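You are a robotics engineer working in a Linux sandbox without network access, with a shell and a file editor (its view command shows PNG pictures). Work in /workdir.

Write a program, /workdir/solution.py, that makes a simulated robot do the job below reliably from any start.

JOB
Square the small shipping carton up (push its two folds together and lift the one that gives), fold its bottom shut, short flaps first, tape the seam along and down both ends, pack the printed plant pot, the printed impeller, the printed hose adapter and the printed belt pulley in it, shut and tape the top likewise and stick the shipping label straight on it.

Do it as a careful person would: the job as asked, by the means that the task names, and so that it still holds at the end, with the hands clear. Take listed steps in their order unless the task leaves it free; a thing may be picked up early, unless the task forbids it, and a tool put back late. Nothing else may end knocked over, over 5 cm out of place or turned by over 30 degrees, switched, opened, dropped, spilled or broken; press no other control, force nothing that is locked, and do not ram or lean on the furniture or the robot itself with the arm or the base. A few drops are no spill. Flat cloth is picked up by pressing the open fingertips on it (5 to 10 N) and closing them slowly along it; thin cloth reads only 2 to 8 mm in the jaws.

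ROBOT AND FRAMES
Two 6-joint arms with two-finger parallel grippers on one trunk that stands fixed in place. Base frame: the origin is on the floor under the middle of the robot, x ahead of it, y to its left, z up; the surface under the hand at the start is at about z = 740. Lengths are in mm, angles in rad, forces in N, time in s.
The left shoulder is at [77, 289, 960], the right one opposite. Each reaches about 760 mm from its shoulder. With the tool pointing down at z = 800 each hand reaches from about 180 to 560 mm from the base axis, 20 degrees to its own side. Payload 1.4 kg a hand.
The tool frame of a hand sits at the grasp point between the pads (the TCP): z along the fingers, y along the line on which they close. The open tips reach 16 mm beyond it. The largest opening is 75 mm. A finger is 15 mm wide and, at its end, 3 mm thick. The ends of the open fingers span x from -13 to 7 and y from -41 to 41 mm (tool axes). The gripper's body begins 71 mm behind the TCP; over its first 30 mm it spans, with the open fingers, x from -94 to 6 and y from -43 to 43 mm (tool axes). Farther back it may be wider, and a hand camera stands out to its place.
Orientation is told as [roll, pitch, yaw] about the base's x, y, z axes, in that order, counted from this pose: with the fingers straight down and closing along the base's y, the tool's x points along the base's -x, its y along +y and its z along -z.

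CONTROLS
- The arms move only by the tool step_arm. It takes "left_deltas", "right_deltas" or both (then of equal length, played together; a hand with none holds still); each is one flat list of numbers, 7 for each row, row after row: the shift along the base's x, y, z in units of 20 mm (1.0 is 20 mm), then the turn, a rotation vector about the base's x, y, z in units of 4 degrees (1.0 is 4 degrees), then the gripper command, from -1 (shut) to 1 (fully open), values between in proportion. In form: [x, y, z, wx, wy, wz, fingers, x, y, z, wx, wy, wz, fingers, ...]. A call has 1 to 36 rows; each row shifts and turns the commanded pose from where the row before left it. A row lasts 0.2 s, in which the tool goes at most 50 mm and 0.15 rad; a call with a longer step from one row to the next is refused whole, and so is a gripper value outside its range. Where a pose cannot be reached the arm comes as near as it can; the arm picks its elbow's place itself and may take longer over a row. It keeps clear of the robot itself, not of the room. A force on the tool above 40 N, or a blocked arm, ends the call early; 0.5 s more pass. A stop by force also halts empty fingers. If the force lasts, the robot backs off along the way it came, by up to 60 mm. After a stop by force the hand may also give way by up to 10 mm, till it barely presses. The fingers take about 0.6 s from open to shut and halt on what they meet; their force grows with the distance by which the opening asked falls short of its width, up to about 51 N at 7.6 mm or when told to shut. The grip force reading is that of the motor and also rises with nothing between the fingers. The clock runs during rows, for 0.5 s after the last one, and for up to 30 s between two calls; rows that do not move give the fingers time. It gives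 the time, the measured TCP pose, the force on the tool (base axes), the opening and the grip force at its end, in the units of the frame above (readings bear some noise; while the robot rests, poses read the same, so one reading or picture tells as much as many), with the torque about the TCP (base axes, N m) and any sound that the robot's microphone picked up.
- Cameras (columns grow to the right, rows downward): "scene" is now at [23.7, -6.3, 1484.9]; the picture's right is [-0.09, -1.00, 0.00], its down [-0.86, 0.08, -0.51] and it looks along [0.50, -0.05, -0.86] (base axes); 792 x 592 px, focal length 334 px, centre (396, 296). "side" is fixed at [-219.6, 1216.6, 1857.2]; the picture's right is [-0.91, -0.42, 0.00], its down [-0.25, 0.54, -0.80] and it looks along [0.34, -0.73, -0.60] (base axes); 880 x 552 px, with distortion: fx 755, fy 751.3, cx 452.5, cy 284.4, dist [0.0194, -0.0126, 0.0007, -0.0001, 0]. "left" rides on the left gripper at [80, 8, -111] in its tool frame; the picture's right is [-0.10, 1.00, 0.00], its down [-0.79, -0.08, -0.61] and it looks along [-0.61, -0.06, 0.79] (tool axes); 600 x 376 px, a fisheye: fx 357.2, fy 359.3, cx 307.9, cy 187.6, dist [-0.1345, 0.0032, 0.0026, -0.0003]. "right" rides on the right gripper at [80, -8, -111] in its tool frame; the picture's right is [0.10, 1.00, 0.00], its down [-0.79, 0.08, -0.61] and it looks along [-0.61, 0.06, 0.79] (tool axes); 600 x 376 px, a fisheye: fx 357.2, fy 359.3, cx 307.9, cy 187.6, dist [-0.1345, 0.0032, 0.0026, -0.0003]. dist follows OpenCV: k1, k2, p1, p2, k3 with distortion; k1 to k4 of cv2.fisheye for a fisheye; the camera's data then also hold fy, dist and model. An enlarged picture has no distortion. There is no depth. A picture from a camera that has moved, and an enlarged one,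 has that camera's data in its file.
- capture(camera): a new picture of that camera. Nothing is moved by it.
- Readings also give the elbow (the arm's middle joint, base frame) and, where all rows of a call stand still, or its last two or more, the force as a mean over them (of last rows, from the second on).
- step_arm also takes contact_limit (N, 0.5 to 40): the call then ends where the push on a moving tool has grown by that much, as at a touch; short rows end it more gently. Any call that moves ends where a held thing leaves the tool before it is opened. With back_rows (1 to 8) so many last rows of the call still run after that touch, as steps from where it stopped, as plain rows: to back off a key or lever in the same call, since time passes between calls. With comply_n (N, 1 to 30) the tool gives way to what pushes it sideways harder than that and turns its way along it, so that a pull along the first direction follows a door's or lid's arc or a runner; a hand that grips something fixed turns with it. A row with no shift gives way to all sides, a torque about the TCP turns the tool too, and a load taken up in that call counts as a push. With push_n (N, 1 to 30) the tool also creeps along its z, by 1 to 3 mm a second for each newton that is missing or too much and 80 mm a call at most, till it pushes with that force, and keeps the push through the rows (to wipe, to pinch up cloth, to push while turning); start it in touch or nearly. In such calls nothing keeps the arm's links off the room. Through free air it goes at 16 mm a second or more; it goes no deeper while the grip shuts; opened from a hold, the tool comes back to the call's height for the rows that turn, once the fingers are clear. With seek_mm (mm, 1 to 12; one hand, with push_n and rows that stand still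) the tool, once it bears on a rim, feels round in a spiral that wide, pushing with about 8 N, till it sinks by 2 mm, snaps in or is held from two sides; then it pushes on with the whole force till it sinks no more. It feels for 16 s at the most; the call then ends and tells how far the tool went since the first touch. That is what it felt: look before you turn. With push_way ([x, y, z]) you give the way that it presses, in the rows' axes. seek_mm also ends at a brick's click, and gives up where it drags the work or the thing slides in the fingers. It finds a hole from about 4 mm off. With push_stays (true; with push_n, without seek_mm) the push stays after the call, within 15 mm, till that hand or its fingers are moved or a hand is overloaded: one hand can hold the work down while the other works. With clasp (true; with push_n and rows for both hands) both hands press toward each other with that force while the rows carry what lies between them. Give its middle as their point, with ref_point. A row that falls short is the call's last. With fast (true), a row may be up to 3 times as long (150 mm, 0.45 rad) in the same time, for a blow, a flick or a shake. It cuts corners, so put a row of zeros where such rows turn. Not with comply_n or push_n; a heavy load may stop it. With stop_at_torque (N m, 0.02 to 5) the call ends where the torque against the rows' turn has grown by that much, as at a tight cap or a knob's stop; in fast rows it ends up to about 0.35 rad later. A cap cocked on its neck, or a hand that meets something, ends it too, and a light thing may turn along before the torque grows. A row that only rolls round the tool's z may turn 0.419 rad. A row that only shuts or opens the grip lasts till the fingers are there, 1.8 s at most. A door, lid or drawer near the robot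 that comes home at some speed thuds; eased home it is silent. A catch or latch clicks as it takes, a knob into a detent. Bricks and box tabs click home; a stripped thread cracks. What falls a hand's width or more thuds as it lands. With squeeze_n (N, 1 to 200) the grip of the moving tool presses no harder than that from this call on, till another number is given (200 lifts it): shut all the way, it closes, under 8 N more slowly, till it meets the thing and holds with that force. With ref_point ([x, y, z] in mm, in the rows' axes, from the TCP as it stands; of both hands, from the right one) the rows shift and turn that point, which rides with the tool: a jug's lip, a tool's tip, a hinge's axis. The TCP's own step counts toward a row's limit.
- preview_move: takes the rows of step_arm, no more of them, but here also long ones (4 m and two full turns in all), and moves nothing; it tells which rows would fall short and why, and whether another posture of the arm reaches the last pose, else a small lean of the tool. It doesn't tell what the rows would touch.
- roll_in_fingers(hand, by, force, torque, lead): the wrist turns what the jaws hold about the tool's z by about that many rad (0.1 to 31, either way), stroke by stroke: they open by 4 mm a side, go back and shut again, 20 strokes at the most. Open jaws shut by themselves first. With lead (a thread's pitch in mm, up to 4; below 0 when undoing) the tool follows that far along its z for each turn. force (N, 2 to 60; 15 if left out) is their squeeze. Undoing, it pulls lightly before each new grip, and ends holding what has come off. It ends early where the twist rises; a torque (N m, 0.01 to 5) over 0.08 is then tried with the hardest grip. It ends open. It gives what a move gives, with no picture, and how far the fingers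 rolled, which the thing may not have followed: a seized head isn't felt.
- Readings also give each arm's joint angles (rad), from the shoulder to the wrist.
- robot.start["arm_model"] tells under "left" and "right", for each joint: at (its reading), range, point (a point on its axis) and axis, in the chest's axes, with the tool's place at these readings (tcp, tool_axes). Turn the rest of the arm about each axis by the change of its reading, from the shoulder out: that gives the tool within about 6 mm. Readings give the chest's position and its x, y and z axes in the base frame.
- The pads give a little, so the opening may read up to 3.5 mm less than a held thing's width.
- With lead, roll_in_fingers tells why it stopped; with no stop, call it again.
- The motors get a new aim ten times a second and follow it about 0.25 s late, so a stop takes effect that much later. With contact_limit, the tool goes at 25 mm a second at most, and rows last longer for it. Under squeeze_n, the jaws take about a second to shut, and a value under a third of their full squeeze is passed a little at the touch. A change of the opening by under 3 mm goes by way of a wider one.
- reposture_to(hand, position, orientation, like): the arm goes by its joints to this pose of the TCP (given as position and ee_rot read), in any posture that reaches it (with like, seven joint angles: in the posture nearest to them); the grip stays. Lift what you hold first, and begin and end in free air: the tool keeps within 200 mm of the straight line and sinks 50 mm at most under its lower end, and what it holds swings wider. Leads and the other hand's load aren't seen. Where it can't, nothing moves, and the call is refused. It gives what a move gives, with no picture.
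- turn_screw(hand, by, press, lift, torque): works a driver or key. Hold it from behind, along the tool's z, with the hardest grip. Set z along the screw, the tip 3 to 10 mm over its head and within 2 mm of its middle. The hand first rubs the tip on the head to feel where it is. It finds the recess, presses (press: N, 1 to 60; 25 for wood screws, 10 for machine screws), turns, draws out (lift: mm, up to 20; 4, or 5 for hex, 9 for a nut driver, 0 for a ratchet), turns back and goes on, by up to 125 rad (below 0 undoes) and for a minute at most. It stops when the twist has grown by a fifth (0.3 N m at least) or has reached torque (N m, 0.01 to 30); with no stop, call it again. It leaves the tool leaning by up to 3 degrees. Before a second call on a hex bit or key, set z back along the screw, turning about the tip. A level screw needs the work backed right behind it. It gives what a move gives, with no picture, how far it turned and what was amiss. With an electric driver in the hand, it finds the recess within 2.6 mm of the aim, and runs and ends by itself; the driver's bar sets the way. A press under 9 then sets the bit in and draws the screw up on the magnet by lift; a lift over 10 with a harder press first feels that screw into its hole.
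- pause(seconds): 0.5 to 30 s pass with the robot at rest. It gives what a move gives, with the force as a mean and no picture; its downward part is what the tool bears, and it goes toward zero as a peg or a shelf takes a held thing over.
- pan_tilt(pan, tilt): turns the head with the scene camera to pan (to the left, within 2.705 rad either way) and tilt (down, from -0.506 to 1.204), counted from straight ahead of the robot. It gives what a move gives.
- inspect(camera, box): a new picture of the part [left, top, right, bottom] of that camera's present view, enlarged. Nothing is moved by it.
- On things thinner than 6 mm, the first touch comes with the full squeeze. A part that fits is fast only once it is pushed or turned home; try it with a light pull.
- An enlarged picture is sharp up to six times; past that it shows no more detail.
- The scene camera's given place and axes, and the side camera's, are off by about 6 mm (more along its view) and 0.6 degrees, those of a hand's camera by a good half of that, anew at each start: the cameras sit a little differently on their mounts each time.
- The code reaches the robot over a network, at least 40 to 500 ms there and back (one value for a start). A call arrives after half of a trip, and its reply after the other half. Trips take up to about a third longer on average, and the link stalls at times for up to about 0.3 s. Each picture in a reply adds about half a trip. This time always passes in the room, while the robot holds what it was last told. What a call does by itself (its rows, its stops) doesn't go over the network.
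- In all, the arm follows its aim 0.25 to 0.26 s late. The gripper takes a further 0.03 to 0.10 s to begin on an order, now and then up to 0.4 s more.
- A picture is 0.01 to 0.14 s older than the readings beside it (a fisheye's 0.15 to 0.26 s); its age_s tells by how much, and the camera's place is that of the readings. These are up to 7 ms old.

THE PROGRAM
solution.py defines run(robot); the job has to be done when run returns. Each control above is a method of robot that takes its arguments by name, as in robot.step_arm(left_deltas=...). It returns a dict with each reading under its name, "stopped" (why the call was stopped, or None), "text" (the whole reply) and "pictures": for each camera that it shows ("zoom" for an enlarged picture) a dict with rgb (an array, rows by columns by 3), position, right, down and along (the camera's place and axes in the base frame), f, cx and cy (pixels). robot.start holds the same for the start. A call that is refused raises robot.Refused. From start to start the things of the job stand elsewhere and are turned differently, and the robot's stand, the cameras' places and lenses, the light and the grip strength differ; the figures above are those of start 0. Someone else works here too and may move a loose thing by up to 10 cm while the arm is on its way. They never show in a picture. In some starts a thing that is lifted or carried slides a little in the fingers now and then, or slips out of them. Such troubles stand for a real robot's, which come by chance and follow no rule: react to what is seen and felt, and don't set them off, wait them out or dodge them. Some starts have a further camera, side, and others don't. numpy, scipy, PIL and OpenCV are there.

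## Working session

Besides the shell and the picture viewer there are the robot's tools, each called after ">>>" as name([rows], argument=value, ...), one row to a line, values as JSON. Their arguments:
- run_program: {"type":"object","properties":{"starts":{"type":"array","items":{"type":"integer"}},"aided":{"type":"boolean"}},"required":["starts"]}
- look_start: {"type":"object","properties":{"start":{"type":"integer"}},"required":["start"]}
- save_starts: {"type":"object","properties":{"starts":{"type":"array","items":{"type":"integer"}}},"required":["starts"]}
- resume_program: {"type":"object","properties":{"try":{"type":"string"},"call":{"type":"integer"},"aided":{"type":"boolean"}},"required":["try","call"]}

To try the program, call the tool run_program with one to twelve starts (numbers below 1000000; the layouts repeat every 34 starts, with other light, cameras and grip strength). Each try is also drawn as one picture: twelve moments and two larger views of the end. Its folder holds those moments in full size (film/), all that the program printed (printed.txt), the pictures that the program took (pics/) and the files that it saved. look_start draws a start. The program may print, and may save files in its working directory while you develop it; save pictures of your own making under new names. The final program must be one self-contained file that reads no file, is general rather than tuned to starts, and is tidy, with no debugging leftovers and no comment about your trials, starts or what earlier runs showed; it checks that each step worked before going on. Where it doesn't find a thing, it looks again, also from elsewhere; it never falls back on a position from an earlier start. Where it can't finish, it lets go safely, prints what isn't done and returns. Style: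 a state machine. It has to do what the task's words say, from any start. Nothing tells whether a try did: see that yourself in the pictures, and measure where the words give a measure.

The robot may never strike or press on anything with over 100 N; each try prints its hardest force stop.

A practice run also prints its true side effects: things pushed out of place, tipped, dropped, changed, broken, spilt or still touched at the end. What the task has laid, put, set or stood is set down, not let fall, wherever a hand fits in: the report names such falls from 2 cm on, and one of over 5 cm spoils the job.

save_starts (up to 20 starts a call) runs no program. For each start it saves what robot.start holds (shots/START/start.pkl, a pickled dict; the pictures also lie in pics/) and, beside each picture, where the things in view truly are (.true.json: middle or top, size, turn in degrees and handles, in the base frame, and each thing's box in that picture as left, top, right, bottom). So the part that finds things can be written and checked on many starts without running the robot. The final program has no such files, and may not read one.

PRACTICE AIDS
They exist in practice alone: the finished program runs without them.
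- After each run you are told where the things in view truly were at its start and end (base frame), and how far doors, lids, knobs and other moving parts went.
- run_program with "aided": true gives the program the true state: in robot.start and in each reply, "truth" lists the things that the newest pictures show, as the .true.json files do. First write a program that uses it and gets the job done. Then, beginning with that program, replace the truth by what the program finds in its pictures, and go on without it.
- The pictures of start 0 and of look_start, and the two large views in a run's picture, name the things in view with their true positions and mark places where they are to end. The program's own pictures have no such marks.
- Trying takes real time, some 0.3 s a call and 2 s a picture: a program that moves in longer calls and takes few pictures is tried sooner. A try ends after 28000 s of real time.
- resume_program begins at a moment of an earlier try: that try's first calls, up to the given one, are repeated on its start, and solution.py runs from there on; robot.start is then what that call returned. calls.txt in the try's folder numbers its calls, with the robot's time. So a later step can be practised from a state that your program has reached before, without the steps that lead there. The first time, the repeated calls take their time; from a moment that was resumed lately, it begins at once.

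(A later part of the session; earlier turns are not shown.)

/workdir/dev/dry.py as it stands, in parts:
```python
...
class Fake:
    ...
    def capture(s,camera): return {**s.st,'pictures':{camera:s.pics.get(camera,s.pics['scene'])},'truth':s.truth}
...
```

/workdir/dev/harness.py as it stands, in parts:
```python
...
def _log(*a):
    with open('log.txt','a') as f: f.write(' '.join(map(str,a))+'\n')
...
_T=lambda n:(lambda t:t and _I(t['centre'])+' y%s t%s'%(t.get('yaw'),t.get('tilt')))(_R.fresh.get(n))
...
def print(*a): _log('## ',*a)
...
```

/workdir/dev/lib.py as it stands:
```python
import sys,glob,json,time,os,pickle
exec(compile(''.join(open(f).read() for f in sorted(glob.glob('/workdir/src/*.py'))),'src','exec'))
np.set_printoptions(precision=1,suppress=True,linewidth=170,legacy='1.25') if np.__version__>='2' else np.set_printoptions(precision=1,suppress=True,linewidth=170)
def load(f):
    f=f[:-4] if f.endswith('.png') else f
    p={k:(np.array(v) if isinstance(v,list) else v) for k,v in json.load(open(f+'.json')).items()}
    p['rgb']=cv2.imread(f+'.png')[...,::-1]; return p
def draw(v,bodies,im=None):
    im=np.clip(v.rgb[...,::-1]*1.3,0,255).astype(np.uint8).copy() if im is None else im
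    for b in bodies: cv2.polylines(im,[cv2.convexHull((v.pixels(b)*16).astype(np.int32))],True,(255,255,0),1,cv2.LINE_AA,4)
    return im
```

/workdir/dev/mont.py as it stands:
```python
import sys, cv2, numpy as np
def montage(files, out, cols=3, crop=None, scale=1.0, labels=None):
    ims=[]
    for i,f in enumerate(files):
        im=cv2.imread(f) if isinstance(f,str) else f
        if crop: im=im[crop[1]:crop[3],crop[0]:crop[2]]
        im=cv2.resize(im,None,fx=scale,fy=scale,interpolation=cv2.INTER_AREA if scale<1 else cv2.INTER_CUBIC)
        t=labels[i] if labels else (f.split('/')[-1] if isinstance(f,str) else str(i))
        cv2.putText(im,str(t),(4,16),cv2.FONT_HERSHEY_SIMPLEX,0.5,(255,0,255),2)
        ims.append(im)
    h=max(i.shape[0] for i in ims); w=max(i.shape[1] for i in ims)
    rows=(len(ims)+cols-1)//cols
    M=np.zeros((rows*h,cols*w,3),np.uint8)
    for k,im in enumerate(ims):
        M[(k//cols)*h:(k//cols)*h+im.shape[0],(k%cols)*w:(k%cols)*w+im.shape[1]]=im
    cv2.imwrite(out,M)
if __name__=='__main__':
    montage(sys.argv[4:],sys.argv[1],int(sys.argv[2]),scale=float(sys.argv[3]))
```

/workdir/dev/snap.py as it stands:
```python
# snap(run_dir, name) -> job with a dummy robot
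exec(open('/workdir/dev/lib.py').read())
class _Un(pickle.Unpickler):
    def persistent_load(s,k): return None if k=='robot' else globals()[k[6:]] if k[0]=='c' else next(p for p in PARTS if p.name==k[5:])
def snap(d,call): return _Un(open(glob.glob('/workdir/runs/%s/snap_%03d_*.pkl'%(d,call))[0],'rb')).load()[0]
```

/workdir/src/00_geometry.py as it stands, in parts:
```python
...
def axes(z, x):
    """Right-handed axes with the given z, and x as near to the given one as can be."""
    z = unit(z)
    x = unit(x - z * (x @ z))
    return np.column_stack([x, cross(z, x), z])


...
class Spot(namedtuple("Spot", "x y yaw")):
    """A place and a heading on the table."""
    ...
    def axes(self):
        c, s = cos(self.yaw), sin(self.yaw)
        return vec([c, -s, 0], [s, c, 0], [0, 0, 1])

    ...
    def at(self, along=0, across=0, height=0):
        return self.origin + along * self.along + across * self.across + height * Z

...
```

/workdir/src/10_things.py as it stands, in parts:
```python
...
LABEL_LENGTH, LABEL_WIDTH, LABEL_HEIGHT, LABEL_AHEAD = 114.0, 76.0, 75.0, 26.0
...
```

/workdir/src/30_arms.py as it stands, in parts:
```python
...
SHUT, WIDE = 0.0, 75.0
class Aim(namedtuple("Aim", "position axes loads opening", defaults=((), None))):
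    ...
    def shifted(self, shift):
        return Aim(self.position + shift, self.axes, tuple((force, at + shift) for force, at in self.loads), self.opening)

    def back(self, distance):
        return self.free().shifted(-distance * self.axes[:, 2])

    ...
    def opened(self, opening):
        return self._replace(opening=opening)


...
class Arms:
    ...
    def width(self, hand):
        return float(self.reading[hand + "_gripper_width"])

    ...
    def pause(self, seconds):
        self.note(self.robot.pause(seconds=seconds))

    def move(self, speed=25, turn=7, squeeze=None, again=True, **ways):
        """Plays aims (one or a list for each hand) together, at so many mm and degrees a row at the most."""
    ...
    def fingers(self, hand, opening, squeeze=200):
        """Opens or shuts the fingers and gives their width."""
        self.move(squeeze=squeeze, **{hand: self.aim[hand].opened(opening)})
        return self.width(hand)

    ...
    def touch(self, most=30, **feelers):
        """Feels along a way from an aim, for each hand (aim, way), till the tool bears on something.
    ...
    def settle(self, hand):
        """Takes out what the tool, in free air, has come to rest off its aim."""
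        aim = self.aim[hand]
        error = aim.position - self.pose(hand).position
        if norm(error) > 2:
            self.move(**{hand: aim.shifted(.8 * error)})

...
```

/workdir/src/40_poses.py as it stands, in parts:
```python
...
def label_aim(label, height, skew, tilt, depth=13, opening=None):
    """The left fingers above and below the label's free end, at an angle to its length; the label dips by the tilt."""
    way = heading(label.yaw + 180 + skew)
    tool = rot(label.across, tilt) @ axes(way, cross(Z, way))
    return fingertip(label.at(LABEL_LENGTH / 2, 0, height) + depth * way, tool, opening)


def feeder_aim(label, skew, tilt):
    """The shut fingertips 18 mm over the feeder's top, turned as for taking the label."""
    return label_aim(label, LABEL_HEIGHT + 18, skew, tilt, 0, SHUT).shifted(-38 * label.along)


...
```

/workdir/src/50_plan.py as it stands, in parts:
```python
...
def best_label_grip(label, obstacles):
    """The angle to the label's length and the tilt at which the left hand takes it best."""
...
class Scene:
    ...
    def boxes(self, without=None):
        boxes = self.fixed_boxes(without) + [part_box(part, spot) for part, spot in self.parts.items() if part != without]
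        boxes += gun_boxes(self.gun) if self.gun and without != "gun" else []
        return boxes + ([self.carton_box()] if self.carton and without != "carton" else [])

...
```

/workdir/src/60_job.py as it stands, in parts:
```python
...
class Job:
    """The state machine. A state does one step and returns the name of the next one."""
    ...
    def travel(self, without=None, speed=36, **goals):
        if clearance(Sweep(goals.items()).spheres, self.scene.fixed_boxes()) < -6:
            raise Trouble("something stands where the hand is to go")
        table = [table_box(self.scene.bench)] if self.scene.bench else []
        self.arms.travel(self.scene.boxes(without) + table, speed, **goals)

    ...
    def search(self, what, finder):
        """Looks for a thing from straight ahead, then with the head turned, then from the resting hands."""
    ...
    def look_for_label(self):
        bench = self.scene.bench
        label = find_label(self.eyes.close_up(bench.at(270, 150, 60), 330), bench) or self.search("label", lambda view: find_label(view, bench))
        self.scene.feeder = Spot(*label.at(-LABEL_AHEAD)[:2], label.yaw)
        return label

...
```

```bash
cd /workdir && for d in runs/12[23]_start* runs/119_start*; do echo -n "$(basename $d): board "; grep -E "fold_long_:[0-9]+ fin" $d/log.txt | grep -oE "\|l [^|]*" | grep -oE "w[0-9.]+" | awk '{v=substr($1,2); if (v<6) printf "%s ", v}'; echo -n " gun "; grep -E "take_gun:[0-9]+ fin" $d/log.txt | grep -oE "w[0-9.]+" | head -2| tr '\n' ' '; echo -n " label ";  grep -E "fetch_labe:[0-9]+ fin|stick_labe.* tra \|l" $d/log.txt | grep -oE "w[0-9.]+" | awk '{v=substr($1,2); if (v<6) printf "%s ", v}'; echo; done; sed -n '/    def move/,/    def [a-z]/p' src/30_arms.py; cat dev/harness.py | head -80
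```

```text
122_start34: board 2.6 21.8 2.6 21.6  gun w21.9 w21.8  label 0.2 0.2 
122_start35: board  gun  label 
122_start36: board 2.8 21.6 2.5 21.4  gun w21.8 w21.9  label 0.1 0.0 
122_start40: board 2.6 21.7  gun w21.8 w21.8  label 
122_start47: board  gun w21.8  label 
122_start49: board 2.6 21.8 2.6 21.6  gun w22.0 w22.0  label 3.7 35.6 0.2 0.2 
122_start50: board 2.6 21.8 2.6 21.5  gun w21.8 w21.8  label 0.4 0.4 
122_start51: board 2.6 21.6 2.6 21.6  gun w21.8 w21.8  label 0.2 0.2 
122_start56: board 2.8 21.7 2.6 21.6  gun w21.8 w22.0  label 0.0 36.0 0.1 0.1 
122_start60: board 2.6 21.8 2.6 21.8  gun w21.8 w21.8  label 0.0 36.2 0.3 0.3 
122_start61: board 2.6 21.8 2.6 21.6  gun w21.8 w21.8  label 0.0 36.0 0.2 0.2 
122_start62: board 2.5 21.7 2.5 21.7  gun w21.7 w22.0  label 0.3 0.3 
123_start35: board  gun  label 
123_start37: board 2.5 21.6 2.5 21.6  gun w21.8 w21.8  label 0.0 36.1 0.0 36.1 0.0 36.1 0.3 0.3 
123_start40: board 2.6 21.7 2.6 21.6  gun w21.8 w21.8  label 0.3 0.3 
123_start46: board 2.7 21.8 2.7 21.8  gun w21.8 w21.8  label 0.0 36.0 0.0 36.0 0.3 0.3 
123_start47: board 2.5 21.8 2.5 21.6  gun w22.1 w21.8  label 0.2 0.2 
123_start58: board 2.6 21.8 2.6 21.8  gun w21.8 w21.8  label 0.3 0.3 
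123_start59: board 2.7 21.6 2.4 21.6  gun w21.9 w21.9  label 0.0 35.9 0.0 35.9 0.3 0.3 
123_start63: board 2.7 21.6 2.7 21.6  gun w21.9 w21.9  label 0.0 36.0 0.0 36.0 0.0 36.0 0.0 36.0 
123_start64: board 2.7 21.9 2.6 21.6  gun w21.8 w21.8  label 0.2 0.2 
123_start65: board 2.5 21.7 2.5 21.4  gun w21.7 w21.7  label 0.3 0.3 
123_start66: board 2.6 21.6 2.6 21.6  gun w21.8 w21.8  label 0.0 36.0 0.0 36.0 0.1 0.1 
123_start67: board 2.8 21.7 2.4 21.7  gun w21.7 w21.7  label 0.0 36.0 0.0 36.0 0.3 0.3 
119_start11: board 2.8 21.6 2.6 21.6  gun w21.8 w21.8  label 0.2 0.2 
119_start12: board 2.7 21.7  gun w22.1  label 
119_start14: board 2.6 21.8 2.6 21.8  gun w21.8 w22.1  label 0.0 36.0 0.2 0.2 
119_start18: board 2.8 21.7 2.4 21.7  gun w22.0 w22.0  label 0.0 36.0 0.0 36.0 0.0 36.0 0.3 0.3 
119_start19: board 2.8 21.8 2.6 21.6  gun w21.8 w21.8  label 0.2 0.2 
119_start20: board 2.6 21.6 2.6 21.6  gun w21.8 w21.8  label 0.2 0.2 
119_start21: board 2.8 21.7 2.6 21.6  gun w21.8 w21.9  label 0.0 36.0 0.1 0.0 
119_start23: board 2.4 21.6 2.4 21.6  gun w22.0 w22.0  label 0.0 36.0 0.4 0.4 
119_start24: board 2.6 21.7  gun w21.8 w21.8  label 
119_start25: board 2.6 21.6  gun w22.0 w21.8  label 
119_start3: board 2.5 21.6  gun w21.8 w21.8  label 
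119_start9: board 2.6 21.8 2.6 21.8  gun w21.8 w22.1  label 0.0 36.0 0.3 0.3 
    def move(self, speed=25, turn=7, squeeze=None, again=True, **ways):
        """Plays aims (one or a list for each hand) together, at so many mm and degrees a row at the most."""
        ways = {hand: way if isinstance(way, list) else [way] for hand, way in ways.items()}
        rows = {hand: [] for hand in ways}
        for aims in zip(*ways.values()):
            deltas = {}
            for hand, aim in zip(ways, aims):
                before, after = self.command[hand], within_reach(hand, command_for(hand, aim, self.burden[hand]))
                deltas[hand] = (after.position - before.position, turn_between(before.axes, after.axes))
                self.aim[hand], self.command[hand] = aim, after
                self.opening[hand] = self.opening[hand] if aim.opening is None else aim.opening
            count = max(1, *(math.ceil(max(norm(shift) / speed, norm(angle) / turn)) for shift, angle in deltas.values()))
            for hand, (shift, angle) in deltas.items():
                rows[hand] += [[*shift / count / 20, *angle / count / 4, self.opening[hand] / WIDE * 2 - 1]] * count
        try:
            self.play(rows, **({"squeeze_n": squeeze} if squeeze else {}))
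        except Trouble as trouble:      # friction may hide a push, so that a pressing arm counts as blocked
            if not again or "blocked" not in str(trouble) or not any(way[-1].loads for way in ways.values()) or len(rows[hand]) > 36:
                raise
            self.move(8, 4, again=False, **{hand: ways[hand][-1].eased(.85) if hand in ways else self.aim[hand] for hand in HANDS})

    def play(self, rows, **options):


# ---- development harness
import pickle as _pk, sys as _sys, glob as _glob, traceback as _tb, os as _os, json as _json
np.set_printoptions(precision=1,suppress=True,linewidth=170)
def _log(*a):
    with open('log.txt','a') as f: f.write(' '.join(map(str,a))+'\n')
_I=lambda v:','.join('%d'%round(float(x)) for x in v)
class _Rec:
    def __init__(s,robot): s._r=robot; s.Refused=robot.Refused; s.start=robot.start; s.n=0; s.truth={}; s.fresh={}
    def __getattr__(s,name):
        def f(**kw):
            s.n+=1; rep=getattr(s._r,name)(**kw)
            if rep.get('pictures'): s.fresh={t['name']:t for t in rep.get('truth',[])}; s.truth.update(s.fresh)
            for l in rep['text'].split('\n'):
                if l.startswith('heard') or 'out of reach' in l or 'stopped in' in l: _log('   !',l[:180])
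            return rep
        return f
def _caller():
    f=_sys._getframe(2)
    while f and not isinstance(f.f_locals.get('self'),Job) or f.f_code.co_name in ('travel','rest','feel','press','m'): f=f.f_back
    return '%s:%d'%(f.f_code.co_name[:10],f.f_lineno-_L0)
_L0=Job.run.__code__.co_firstlineno-int(_JOBLINE)
_move=Arms.move
def _lmove(s,*a,**k):
    try: _move(s,*a,**k)
    finally:
        o='#%d %ds %s %s'%(s.robot.n,s.reading['time_s'],_caller(),_sys._getframe(1).f_code.co_name[:3])
        for h in HANDS:
            if h in k:
                pt=s.aim[h].loads[0][1] if s.burden[h] and s.burden[h].weight>2 and s.aim[h].loads else None
                o+=' |%s %s e%s F%s w%.1f'%(h[0],_I(s.pose(h).tip),_I(s.beyond(h,s.aim[h],pt)),_I(s.reading[h+'_wrist_force']),s.width(h))
        _log(o)
Arms.move=_lmove
def _tc(R):
    T=R.fresh; N='small shipping carton'; o=''
    if N in T: o='C %s y%s t%s '%(_I(T[N]['centre']),T[N].get('yaw'),T[N].get('tilt'))
    if N+' inside' in T: o+='in %s '%_I(T[N+' inside']['top'])
    return o+' '.join('%s=%d'%(''.join(w[0] for w in n[22:].replace(' flap','').split()),t['now']) for n,t in sorted(T.items()) if n.startswith(N) and 'now' in t)
def _wrap(name,show):
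    g=globals()[name]
    def f(*a,**k):
        r=g(*a,**k); _log('   >',name,'#%d'%_R.n,show(r,a)); return r
    globals()[name]=f
_T=lambda n:(lambda t:t and _I(t['centre'])+' y%s t%s'%(t.get('yaw'),t.get('tilt')))(_R.fresh.get(n))
_wrap('fit_carton',lambda r,a:'%s %s q%.2f | %s'%(_I(r[0]),r[1],r[2],_tc(_R)))
_wrap('find_flat',lambda r,a:'%s | %s'%(r and _I(r),_T('small shipping carton')))
_wrap('find_gun',lambda r,a:'%s | %s'%(r and _I(r),_T(next((k for k in _R.fresh if 'gun' in k),''))))
_wrap('find_label',lambda r,a:'%s | %s'%(r and _I(r),_T('shipping label')))
_wrap('refine_gun',lambda r,a:'%s from %s | %s'%(r and _I(r),_I(a[1]),_T(next((k for k in _R.fresh if 'gun' in k),''))))
_wrap('refine_part',lambda r,a:'%s %s from %s | %s'%(a[1].name,r and _I(r),_I(a[2]),_T('printed '+a[1].name)))
_cv=Job.carton_view
def _lcv(s,*a):
    v=_cv(s,*a)
    if _sys._getframe(1).f_code.co_name not in ('look_at_carton','check_carton','stand_up','turn_over','look_at_lying_carton'): _log('   > view #%d'%_R.n,_tc(_R))
    return v
Job.carton_view=_lcv
class _Pk(_pk.Pickler):
    def persistent_id(s,o):
        if o is _R: return 'robot'
        if isinstance(o,Part): return 'part:'+o.name
        if isinstance(o,type) and globals().get(o.__name__) is o and o is not Rotation: return 'class:'+o.__name__
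class _Un(_pk.Unpickler):
    def persistent_load(s,k): return _R if k=='robot' else globals()[k[6:]] if k[0]=='c' else next(p for p in PARTS if p.name==k[5:])
def _key(r): return [round(float(x),1) for x in [r['time_s'],*r['left_position'],*r['right_position']]]
_MOST=4
def run(robot):
    global _R
    _R=_Rec(robot); job=None
    try:
        if robot.start['time_s']>1:
            best=min(((abs(vec(_json.load(open(f)))-_key(robot.start))@vec(.2,1,1,1,1,1,1),-_os.path.getmtime(f),f) for f in _glob.glob('/workdir/runs/*/snap_*.json')))
            f=best[2][:-4]+'pkl'; job,_R.n=_Un(open(f,'rb')).load(); _log('resumed',f,round(best[0],1),job.state); job.arms.reading=robot.start
            globals()["job"]=job; exec(_PATCH,globals())
        else: job=Job(_R)
        step=Job.step
        def lstep(s):
            _log('== %s call %d'%(s.state,_R.n)); name='snap_%03d_%s'%(_R.n,s.state)
            s.arms.reading={k:v for k,v in s.arms.reading.items() if k!='pictures'}
            if s.eyes.camera: s.eyes.camera.rgb=None
```

```bash
cd /workdir && sed -n '80,140p' dev/harness.py; cat mk; python3 - <<'EOF'
exec(open('/workdir/dev/snap.py').read())
import re
for f in sorted(glob.glob('/workdir/runs/12[23]_start*/snap_*_fetch_label.pkl')):
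    d=f.split('/')[-2]; call=int(re.search(r'snap_(\d+)',f).group(1))
    j=snap(d,call); fd=j.scene.feeder
    label=Spot(*fd.at(LABEL_AHEAD)[:2],fd.yaw)
    L=open(f'/workdir/runs/{d}/log.txt').read()
    w=[x for x in re.findall(r'fetch_labe:\d+ fin .*? w([0-9.]+)',L) if float(x)<6]
    print(d,call,[int(x) for x in label],best_label_grip(label,j.scene.boxes('feeder')),w, re.findall(r'find_label #\d+ (.*)',L)[-1])
EOF
```

```text
            if s.eyes.camera: s.eyes.camera.rgb=None
            _Pk(open(name+'.pkl','wb')).dump((s,_R.n)); _json.dump(_key(s.arms.reading),open(name+'.json','w'))
            if s.state==_STOP or s.visits['recover',s.top]>=_MOST: raise SystemExit
            step(s)
            if s.state=='make_room' and name.endswith('survey'):
                p,sc=s.plan,s.scene; _log('plan',*map(_I,(p.squaring,p.square_on,p.taping,p.parking)),'bench',_I(sc.bench),'board',sc.board and _I(sc.board),'mount',s.eyes.mount)
                _pk.dump({**{k:getattr(sc,k) and tuple(getattr(sc,k)) for k in ('bench','board','feeder','gun','carton')},'parts':{p.name:tuple(v) for p,v in sc.parts.items()}},open('scene.pkl','wb'))
        Job.step=lstep; job.run(); _log('== end',job.state)
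    except SystemExit: _log('== stopped')
    except Exception: _log('== EXC',_tb.format_exc()[-700:])
_wrap('refine_grip',lambda r,a:'lean %s roller %s'%(turn_between(a[2].axes,r.axes),a[1].axes@(r.axes.T@(ROLLER-r.position)-a[2].axes.T@(ROLLER-a[2].position))))
_wrap('refine_label',lambda r,a:'%s from %s | %s %s'%(r and np.array(r),np.array(a[2]),_T('shipping label'),_tc(_R)))
_sd=Job.set_down
def _lsd(s,*a):
    r=_sd(s,*a); s.eyes.robot.capture(camera='scene'); _log('   > parts',[(n[8:12],_I(t['centre']),t.get('tilt')) for n,t in _R.fresh.items() if n.startswith('printed')],_tc(_R)[:50]); return r
Job.set_down=_lsd
def _stepwise(job,every=2,cam='side'):
    move=Arms.move
    def m(*a,**k):
        L=[v for v in k.values() if isinstance(v,list)]
        n=len(L[0]) if L else 1
        if _sys._getframe(1).f_code.co_name in ('travel','touch'): return move(*a,**k)
        for i in range(0,n,every):
            move(*a,**{h:(v[i:i+every] if isinstance(v,list) else v) for h,v in k.items()})
            p=_R.capture(camera=cam)['pictures'][cam]; _log('   > step #%d'%_R.n,_tc(_R))
    Arms.move=m
_wrap('find_posture',lambda r,a:r[1])
def print(*a): _log('## ',*a)
_rs=Arms.resync
def _lrs(s,h):
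    e=s.beyond(h,s.aim[h]); _rs(s,h); _log('   > resync',h,_I(e),'->',_I(s.beyond(h,s.aim[h])),s.reading['text'][:60].replace('\n',' '))
Arms.resync=_lrs
_wrap('taped_share',lambda r,a:'%.2f'%r)
def _zooms(job,point,half,first,last):
    move=Arms.move
    def m(*a,**k):
        move(*a,**k)
        if _R.n>last: raise SystemExit
        if _R.n>=first:
            v=job.eyes.close_up(point,half); cv2.imwrite('z_%03d.png'%_R.n,v.rgb[...,::-1].astype(np.uint8))
            for c in _CAMS: cv2.imwrite('z_%03d_%s.png'%(_R.n,c),np.asarray(_R.capture(camera=c)['pictures'][c]['rgb'])[...,::-1])
            _log('   > zoom #%d'%_R.n,_tc(_R)[:40],_T('red tape gun'))
    Arms.move=m
_CAMS=[]
#!/bin/bash
# mk [stop_state] [patch code]   dev build;   mk final   plain build
cd /workdir
if [ "$1" = final ]; then cat src/*.py > solution.py; else
(cat src/*.py; echo; echo "_STOP='$1'"; echo "_PATCH='''$2 '''"; echo "_JOBLINE=$(grep -n '    def run(self)' src/60_job.py | cut -d: -f1)"; cat dev/harness.py) > solution.py; fi
python3 -m py_compile solution.py && python3 -m pyflakes solution.py 2>/dev/null | grep -v '_R\b' | head; date +%T
122_start34 497 [523, 278, -147] (0, 10) ['0.2'] 523,278,-147 | 524,278,815 y-57.0 t0
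122_start36 529 [500, 311, -149] (5, 10) ['0.1'] 500,312,-150 | 501,313,815 y-60.0 t0
122_start49 555 [591, 307, -135] (0, 10) ['3.7', '0.2'] 592,308,-135 | 592,307,815 y-45.0 t0
122_start50 563 [572, 330, -126] (-5, 10) ['0.4'] 572,331,-127 | 573,331,815 y-36.0 t0
122_start51 584 [597, 306, -160] (10, 10) ['0.2'] 597,307,-161 | 598,307,815 y-72.0 t0
122_start56 615 [712, 260, -100] (-50, 10) ['0.0', '0.1'] 712,261,-100 | 714,262,815 y-10.0 t0
122_start60 542 [663, 249, -129] (-5, 20) ['0.0', '0.3'] 663,250,-130 | 664,250,815 y-40.0 t0
122_start61 603 [710, 317, -156] (0, 10) ['0.0', '0.2'] 710,318,-156 | 712,318,815 y-66.0 t0
122_start62 527 [543, 268, -99] (-30, 20) ['0.3'] 544,268,-99 | 544,268,815 y-9.0 t0
123_start37 539 [636, 269, -144] (-15, 10) ['0.0', '0.0', '0.0', '0.3'] 635,269,-145 | 636,269,815 y-54.0 t0
123_start40 518 [548, 303, -136] (0, 10) ['0.3'] 549,304,-136 | 550,304,815 y-46.0 t0
123_start46 580 [600, 331, -136] (-5, 10) ['0.0', '0.0', '0.3'] 600,332,-137 | 600,331,815 y-46.0 t0
123_start47 631 [580, 214, -112] (-25, 30) ['0.2'] 583,211,-109 | 583,211,815 y-19.0 t0
123_start58 542 [667, 307, -104] (-30, 10) ['0.3'] 667,308,-105 | 666,308,815 y-15.0 t0
123_start59 673 [534, 196, -166] (5, 10) ['0.0', '0.0', '0.3'] 534,197,-167 | 535,197,815 y-77.0 t0
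123_start63 555 [599, 269, -119] (-10, 20) ['0.0', '0.0', '0.0', '0.0'] None | 590,232,795 y-28.0 t75
123_start63 594 [599, 269, -119] (-10, 20) ['0.0', '0.0', '0.0', '0.0'] None | 590,232,795 y-28.0 t75
123_start63 612 [599, 269, -119] (-10, 20) ['0.0', '0.0', '0.0', '0.0'] None | 590,232,795 y-28.0 t75
123_start63 630 [599, 269, -119] (-10, 20) ['0.0', '0.0', '0.0', '0.0'] None | 590,232,795 y-28.0 t75
123_start63 648 [599, 269, -119] (-10, 20) ['0.0', '0.0', '0.0', '0.0'] None | 590,232,795 y-28.0 t75
123_start64 594 [591, 307, -135] (0, 10) ['0.2'] 590,307,-136 | 592,308,815 y-45.0 t0
123_start65 504 [711, 369, -172] (0, 10) ['0.3'] 712,370,-172 | 714,372,815 y-83.0 t0
123_start66 510 [641, 308, -135] (-5, 10) ['0.0', '0.0', '0.1'] 642,308,-135 | 642,307,815 y-45.0 t0
123_start67 535 [581, 304, -118] (-15, 10) ['0.0', '0.0', '0.3'] 581,305,-118 | 581,305,815 y-28.0 t0
```

```bash
cd /workdir && sed -i "s/_tc(_R)\[:40\],_T('red tape gun'))/_tc(_R)[:40],_T(_WHAT))/; s/^_CAMS=\[\]/_CAMS=[]; _WHAT='red tape gun'/" dev/harness.py && ./mk stick_label "_MOST=1+job.visits['recover',job.top]; _WHAT='shipping label'; _CAMS=['left']; _zooms(job,vec(585,240,815),100,563,700)" && tail -3 runs/123_start63/calls.txt
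```

```text
15:17:39
646 1199.3 s step_arm
647 1200.1 s reposture_to
648 1201.0 s step_arm
```

>>> resume_program(try="123_start63", call=555, aided=true)

```text
start 63: the program ran to its end; ended at 1141 s after 46 calls; force stops 0; side effects: order label is still touched; picture: runs/124_start63/film.png
truly, at the start (base frame, mm): small shipping carton middle [408.0, 20.0, 742.0], turned -96.0 degrees; printed plant pot middle [310.0, 241.0, 764.0], turned 17.0 degrees; small shipping carton inside top [363.0, 24.0, 818.0], turned -96.0 degrees; printed impeller middle [427.0, 212.0, 753.0], turned 54.0 degrees; printed hose adapter middle [334.0, -298.0, 759.0], turned -17.0 degrees; printed belt pulley middle [320.0, -457.0, 751.0], turned 52.0 degrees; shipping label middle [600.0, 269.0, 815.0], turned -28.0 degrees; small shipping carton back bottom flap middle [304.0, -120.0, 751.0], turned to 0.0 degrees (shut 90.0, open 0.0); cooling duct middle [355.0, 482.0, 750.0], turned -90.0 degrees; steel thumb nut middle [350.0, 600.0, 749.0], turned -90.0 degrees; small shipping carton back wall middle [392.0, -130.0, 751.0], turned to 178.0 degrees (shut 90.0, open 0.0); silicone heater cover middle [440.0, 470.0, 751.0], turned -90.0 degrees; small shipping carton back top flap middle [481.0, -139.0, 751.0], turned to 0.0 degrees (shut 90.0, open 0.0); small shipping carton front bottom flap middle [319.0, 29.0, 742.0], turned to 0.0 degrees (shut 90.0, open 0.0); clogged nozzle middle [520.0, 484.0, 764.0], turned -90.0 degrees; new nozzle middle [520.0, 436.0, 764.0], turned -90.0 degrees
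truly, at the end (base frame, mm): small shipping carton middle [497.0, -12.0, 792.0], turned -35.0 degrees; printed plant pot middle [447.0, -102.0, 767.0], turned -8.0 degrees; small shipping carton inside top [453.0, -75.0, 748.0], turned -35.0 degrees; printed impeller middle [525.0, -105.0, 761.0], turned 32.0 degrees; printed hose adapter middle [448.0, -52.0, 765.0], turned 117.0 degrees; printed belt pulley middle [374.0, -49.0, 759.0], turned -129.0 degrees; shipping label middle [560.0, 191.0, 918.0], turned -27.0 degrees; small shipping carton front top flap middle [475.0, -43.0, 843.0], turned to 90.3 degrees (shut 90.0, open 0.0); label feeder middle [613.0, 292.0, 777.0], turned -28.0 degrees; small shipping carton left top flap middle [393.0, -33.0, 837.0], turned to 93.1 degrees (shut 90.0, open 0.0); small shipping carton left wall middle [361.0, -12.0, 792.0], turned to 89.5 degrees (shut 90.0, open 0.0); small shipping carton front bottom flap middle [475.0, -43.0, 742.0], turned to 90.0 degrees (shut 90.0, open 0.0); leaflet middle [721.0, -44.0, 873.0], turned -82.0 degrees; small shipping carton back top flap middle [432.0, -108.0, 843.0], turned to 90.4 degrees (shut 90.0, open 0.0); small shipping carton left bottom flap middle [393.0, -33.0, 746.0], turned to 90.2 degrees (shut 90.0, open 0.0); small shipping carton right wall middle [545.0, -140.0, 792.0], turned to 89.5 degrees (shut 90.0, open 0.0)
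truly, parts that move: small shipping carton back bottom flap turns from 90 (shut) to 0 (open) degrees: 0 at the start, -2 to 91.2 on the way, 90 at the end; small shipping carton back wall turns from 90 (shut) to 0 (open) degrees: 178 at the start, 45 to 178 on the way, 90.5 at the end; small shipping carton back top flap turns from 90 (shut) to 0 (open) degrees: 0 at the start, -27.6 to 90.5 on the way, 90.4 at the end; small shipping carton front bottom flap turns from 90 (shut) to 0 (open) degrees: 0 at the start, -0.1 to 91.5 on the way, 90 at the end; small shipping carton left wall turns from 90 (shut) to 0 (open) degrees: 2 at the start, 2 to 135 on the way, 89.5 at the end; small shipping carton left bottom flap turns from 90 (shut) to 0 (open) degrees: 0 at the start, 0 to 172 on the way, 90.2 at the end; small shipping carton left top flap turns from 90 (shut) to 0 (open) degrees: 0 at the start, -20.8 to 154.1 on the way, 93.1 at the end; small shipping carton front top flap turns from 90 (shut) to 0 (open) degrees: 0 at the start, -27.1 to 90.4 on the way, 90.3 at the end
```

```bash
cd /workdir && cut -c1-200 runs/124_start63/log.txt | tail -32; ls runs/124_start63/z_*; python3 dev/mont.py view/a.png 3 .66 $(ls runs/124_start63/z_???.png | sed -n '4,12p')
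```

```text
#559 1114s fetch_labe:881 m |l 594,254,824 e3,1,7 F4,-2,0 w0.0
#560 1115s fetch_labe:881 m |l 595,254,818 e4,1,7 F-3,2,1 w0.0
#561 1116s fetch_labe:881 m |l 595,254,814 e4,1,8 F-1,1,1 w0.0
#562 1117s fetch_labe:881 m |l 597,254,814 e6,1,13 F-2,2,1 w0.0
#563 1120s fetch_labe:882 m |l 566,205,840 e1,1,7 F-2,3,1 w0.0
   > zoom #565 C 497,-12,792 y-35.0 t90 in 453,-75,748  600,269,815 y-28.0 t0
#566 1121s fetch_labe:885 m |l 562,203,830 e3,1,8 F2,-1,1 w36.0
   > zoom #568 C 497,-12,792 y-35.0 t90 in 453,-75,748  600,269,815 y-28.0 t0
#569 1122s fetch_labe:886 m |l 559,203,822 e3,1,7 F-6,6,2 w36.0
   > zoom #571 C 497,-12,792 y-35.0 t90 in 453,-75,748  600,269,815 y-28.0 t0
#572 1124s fetch_labe:887 m |l 580,226,814 e2,-2,11 F-4,4,2 w36.0
   > zoom #574 C 497,-12,792 y-35.0 t90 in 453,-75,748  600,269,815 y-28.0 t0
#575 1125s fetch_labe:888 m |l 581,228,819 e3,0,16 F2,0,1 w0.0
   > zoom #577 C 497,-12,792 y-35.0 t90 in 453,-75,748  600,270,822 y-27.0 t4
#578 1126s fetch_labe:891 m |l 580,229,817 e2,2,13 F-2,1,1 w36.0
   > zoom #580 C 497,-12,792 y-35.0 t90 in 453,-75,748  600,269,815 y-28.0 t0
#581 1128s fetch_labe:892 m |l 561,205,822 e1,2,1 F1,2,-2 w36.0
   > zoom #583 C 497,-12,792 y-35.0 t90 in 453,-75,748  600,269,815 y-28.0 t0
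#584 1129s fetch_labe:885 m |l 561,204,825 e1,2,1 F-6,8,1 w36.0
   > zoom #586 C 497,-12,792 y-35.0 t90 in 453,-75,748  600,269,815 y-28.0 t0
#587 1130s fetch_labe:886 m |l 560,203,826 e2,1,3 F1,0,0 w36.0
   > zoom #589 C 497,-12,792 y-35.0 t90 in 453,-75,748  600,269,815 y-28.0 t0
#590 1132s fetch_labe:887 m |l 586,232,819 e3,-1,11 F6,-7,-2 w36.0
   > zoom #592 C 497,-12,792 y-35.0 t90 in 453,-75,748  600,269,815 y-28.0 t0
#593 1133s fetch_labe:888 m |l 586,233,819 e3,0,11 F-1,1,1 w0.3
   > zoom #595 C 497,-12,792 y-35.0 t90 in 453,-75,748  600,271,822 y-27.0 t2
#596 1139s fetch_labe:896 m |l 546,160,897 e2,1,2 F-4,6,0 w0.3
   > zoom #598 C 497,-12,792 y-35.0 t90 in 453,-75,748  561,193,877 y-27.0 t34
#599 1140s fetch_labe:898 m |l 545,161,940 e1,2,0 F9,-12,-1 w0.3
   > zoom #601 C 497,-12,792 y-35.0 t90 in 453,-75,748  560,191,918 y-27.0 t34
== stick_label call 601
== stopped
runs/124_start63/z_564.png
runs/124_start63/z_564_left.png
runs/124_start63/z_567.png
runs/124_start63/z_567_left.png
runs/124_start63/z_570.png
runs/124_start63/z_570_left.png
runs/124_start63/z_573.png
runs/124_start63/z_573_left.png
runs/124_start63/z_576.png
runs/124_start63/z_576_left.png
runs/124_start63/z_579.png
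runs/124_start63/z_579_left.png
runs/124_start63/z_582.png
runs/124_start63/z_582_left.png
runs/124_start63/z_585.png
runs/124_start63/z_585_left.png
runs/124_start63/z_588.png
runs/124_start63/z_588_left.png
runs/124_start63/z_591.png
runs/124_start63/z_591_left.png
runs/124_start63/z_594.png
runs/124_start63/z_594_left.png
runs/124_start63/z_597.png
runs/124_start63/z_597_left.png
runs/124_start63/z_600.png
runs/124_start63/z_600_left.png
```

View /workdir/view/a.png

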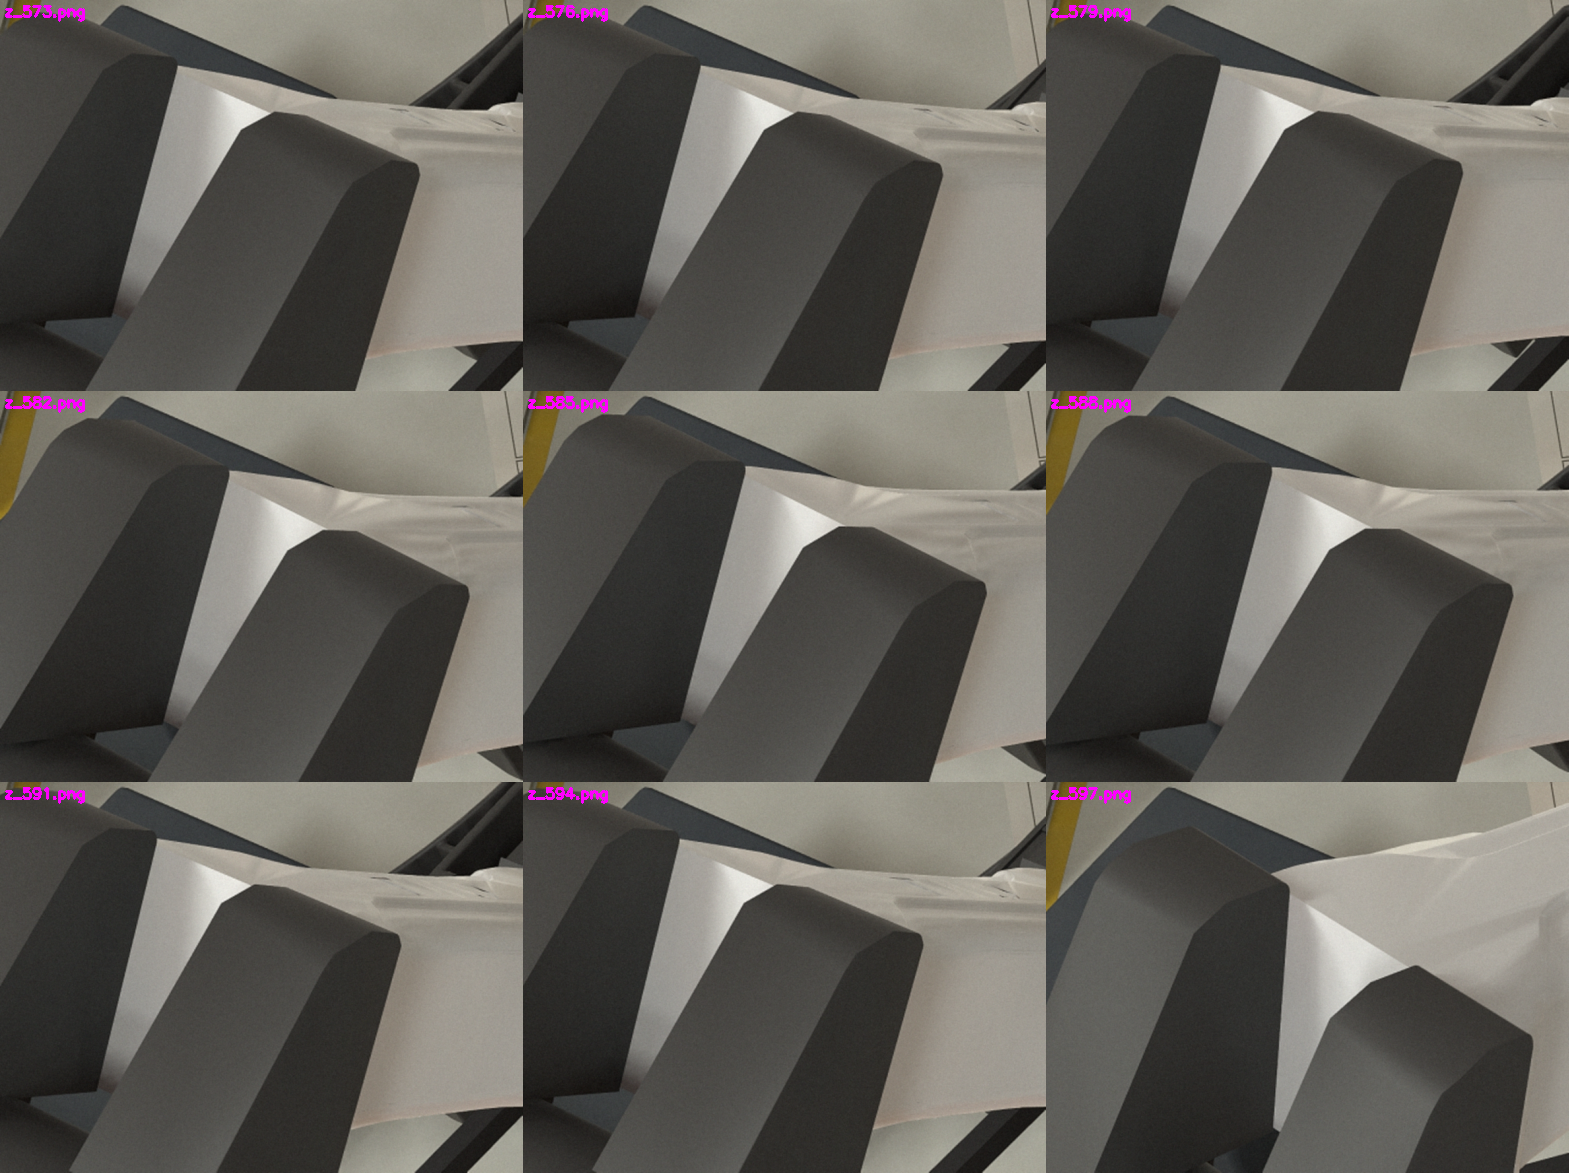

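```bash
cd /workdir && python3 dev/mont.py view/a.png 2 1.3 runs/124_start63/z_{570,573,576,594}_left.png
```

```text
(no output)
```

View /workdir/view/a.png

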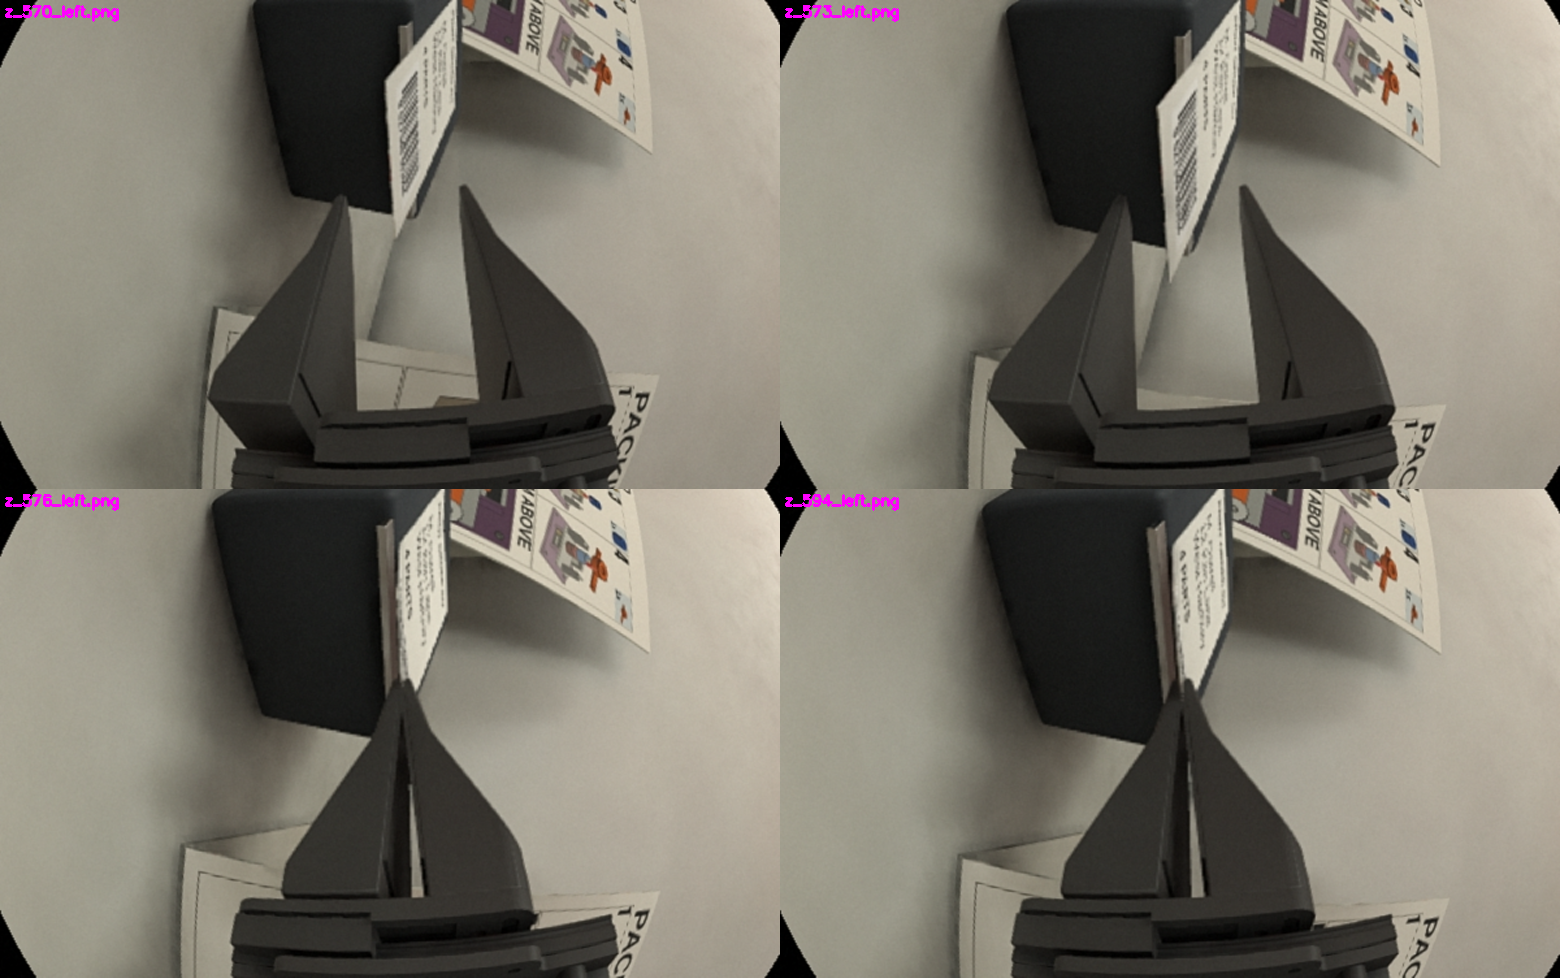

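```bash
cd /workdir && cat > /tmp/p.py <<'EOF'
def _fl(self):
    arms, label = self.arms, self.look_for_label()
    skew, tilt = best_label_grip(label, self.scene.boxes("feeder"))
    over = feeder_aim(label, skew, tilt)
    self.travel(left=over.shifted(20 * Z))
    height = LABEL_HEIGHT + 14 - arms.touch(50, left=(over, -Z))["left"]
    arms.move(12, left=[over, over.shifted(55 * label.along)])
    for depth in (-6, 0, 4, 8, 11, 15, 19, 23, 27, 31):
        grip = label_aim(label, height, skew, tilt, depth)
        arms.move(10, left=grip.back(depth + 24).opened(36))
        arms.settle("left")
        arms.move(8, left=arms.aim["left"].shifted((depth + 24) * grip.axes[:, 2]))
        W=[]
        for sq in (9, 18, 200):
            W.append(arms.fingers("left", SHUT, sq))
            arms.pause(.6); W.append(arms.width("left")); W.append(arms.reading["left_finger_force"])
        _R.capture(camera="left"); a=_T("shipping label")
        arms.fingers("left", 36)
        arms.move(10, left=grip.back(depth + 24))
        _R.capture(camera="left")
        _log("DEPTH", depth, W, a, "after", _T("shipping label"))
    raise SystemExit
Job.fetch_label=_fl
EOF
./mk stick_label "_MOST=1+job.visits['recover',job.top]
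$(cat /tmp/p.py)"
```

```text
15:41:38
```

>>> resume_program(try="123_start63", call=555, aided=true)

```text
start 63: the program ran to its end; ended at 1256 s after 138 calls; force stops 0; side effects: none; picture: runs/125_start63/film.png
truly, at the start (base frame, mm): small shipping carton middle [408.0, 20.0, 742.0], turned -96.0 degrees; printed plant pot middle [310.0, 241.0, 764.0], turned 17.0 degrees; small shipping carton inside top [363.0, 24.0, 818.0], turned -96.0 degrees; printed impeller middle [427.0, 212.0, 753.0], turned 54.0 degrees; printed hose adapter middle [334.0, -298.0, 759.0], turned -17.0 degrees; printed belt pulley middle [320.0, -457.0, 751.0], turned 52.0 degrees; shipping label middle [600.0, 269.0, 815.0], turned -28.0 degrees; small shipping carton back bottom flap middle [304.0, -120.0, 751.0], turned to 0.0 degrees (shut 90.0, open 0.0); cooling duct middle [355.0, 482.0, 750.0], turned -90.0 degrees; steel thumb nut middle [350.0, 600.0, 749.0], turned -90.0 degrees; small shipping carton back wall middle [392.0, -130.0, 751.0], turned to 178.0 degrees (shut 90.0, open 0.0); silicone heater cover middle [440.0, 470.0, 751.0], turned -90.0 degrees; small shipping carton back top flap middle [481.0, -139.0, 751.0], turned to 0.0 degrees (shut 90.0, open 0.0); small shipping carton front bottom flap middle [319.0, 29.0, 742.0], turned to 0.0 degrees (shut 90.0, open 0.0); clogged nozzle middle [520.0, 484.0, 764.0], turned -90.0 degrees; new nozzle middle [520.0, 436.0, 764.0], turned -90.0 degrees
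truly, at the end (base frame, mm): small shipping carton middle [497.0, -12.0, 792.0], turned -35.0 degrees; shipping label middle [580.0, 235.0, 794.0], turned -28.0 degrees; label feeder middle [613.0, 292.0, 777.0], turned -28.0 degrees; small shipping carton front top flap middle [475.0, -43.0, 843.0], turned to 90.3 degrees (shut 90.0, open 0.0); new nozzle middle [520.0, 436.0, 764.0], turned -90.0 degrees; small shipping carton front bottom flap middle [475.0, -43.0, 742.0], turned to 90.0 degrees (shut 90.0, open 0.0); small shipping carton left top flap middle [393.0, -33.0, 837.0], turned to 93.1 degrees (shut 90.0, open 0.0); small shipping carton left wall middle [361.0, -12.0, 792.0], turned to 89.5 degrees (shut 90.0, open 0.0); leaflet middle [721.0, -44.0, 873.0], turned -82.0 degrees; clogged nozzle middle [520.0, 484.0, 764.0], turned -90.0 degrees; silicone heater cover middle [440.0, 470.0, 751.0], turned -90.0 degrees; small shipping carton right top flap middle [514.0, -118.0, 839.0], turned to 90.8 degrees (shut 90.0, open 0.0); small shipping carton back top flap middle [432.0, -108.0, 843.0], turned to 90.4 degrees (shut 90.0, open 0.0); small shipping carton right wall middle [545.0, -140.0, 792.0], turned to 89.5 degrees (shut 90.0, open 0.0); small shipping carton back wall middle [410.0, -139.0, 792.0], turned to 90.5 degrees (shut 90.0, open 0.0); cooling duct middle [355.0, 482.0, 750.0], turned -90.0 degrees
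truly, parts that move: small shipping carton back bottom flap turns from 90 (shut) to 0 (open) degrees: 0 at the start, 0 to 0 on the way, 0 at the end; small shipping carton back wall turns from 90 (shut) to 0 (open) degrees: 178 at the start, 90.5 to 178 on the way, 90.5 at the end; small shipping carton back top flap turns from 90 (shut) to 0 (open) degrees: 0 at the start, 0 to 90.4 on the way, 90.4 at the end; small shipping carton front bottom flap turns from 90 (shut) to 0 (open) degrees: 0 at the start, 0 to 90 on the way, 90 at the end; small shipping carton right top flap turns from 90 (shut) to 0 (open) degrees: 90.8 at the start, 90.8 to 90.8 on the way, 90.8 at the end; small shipping carton front top flap turns from 90 (shut) to 0 (open) degrees: 90.3 at the start, 90.3 to 90.3 on the way, 90.3 at the end; small shipping carton left top flap turns from 90 (shut) to 0 (open) degrees: 93.1 at the start, 93.1 to 93.1 on the way, 93.1 at the end; small shipping carton left wall turns from 90 (shut) to 0 (open) degrees: 89.5 at the start, 89.5 to 89.5 on the way, 89.5 at the end
```

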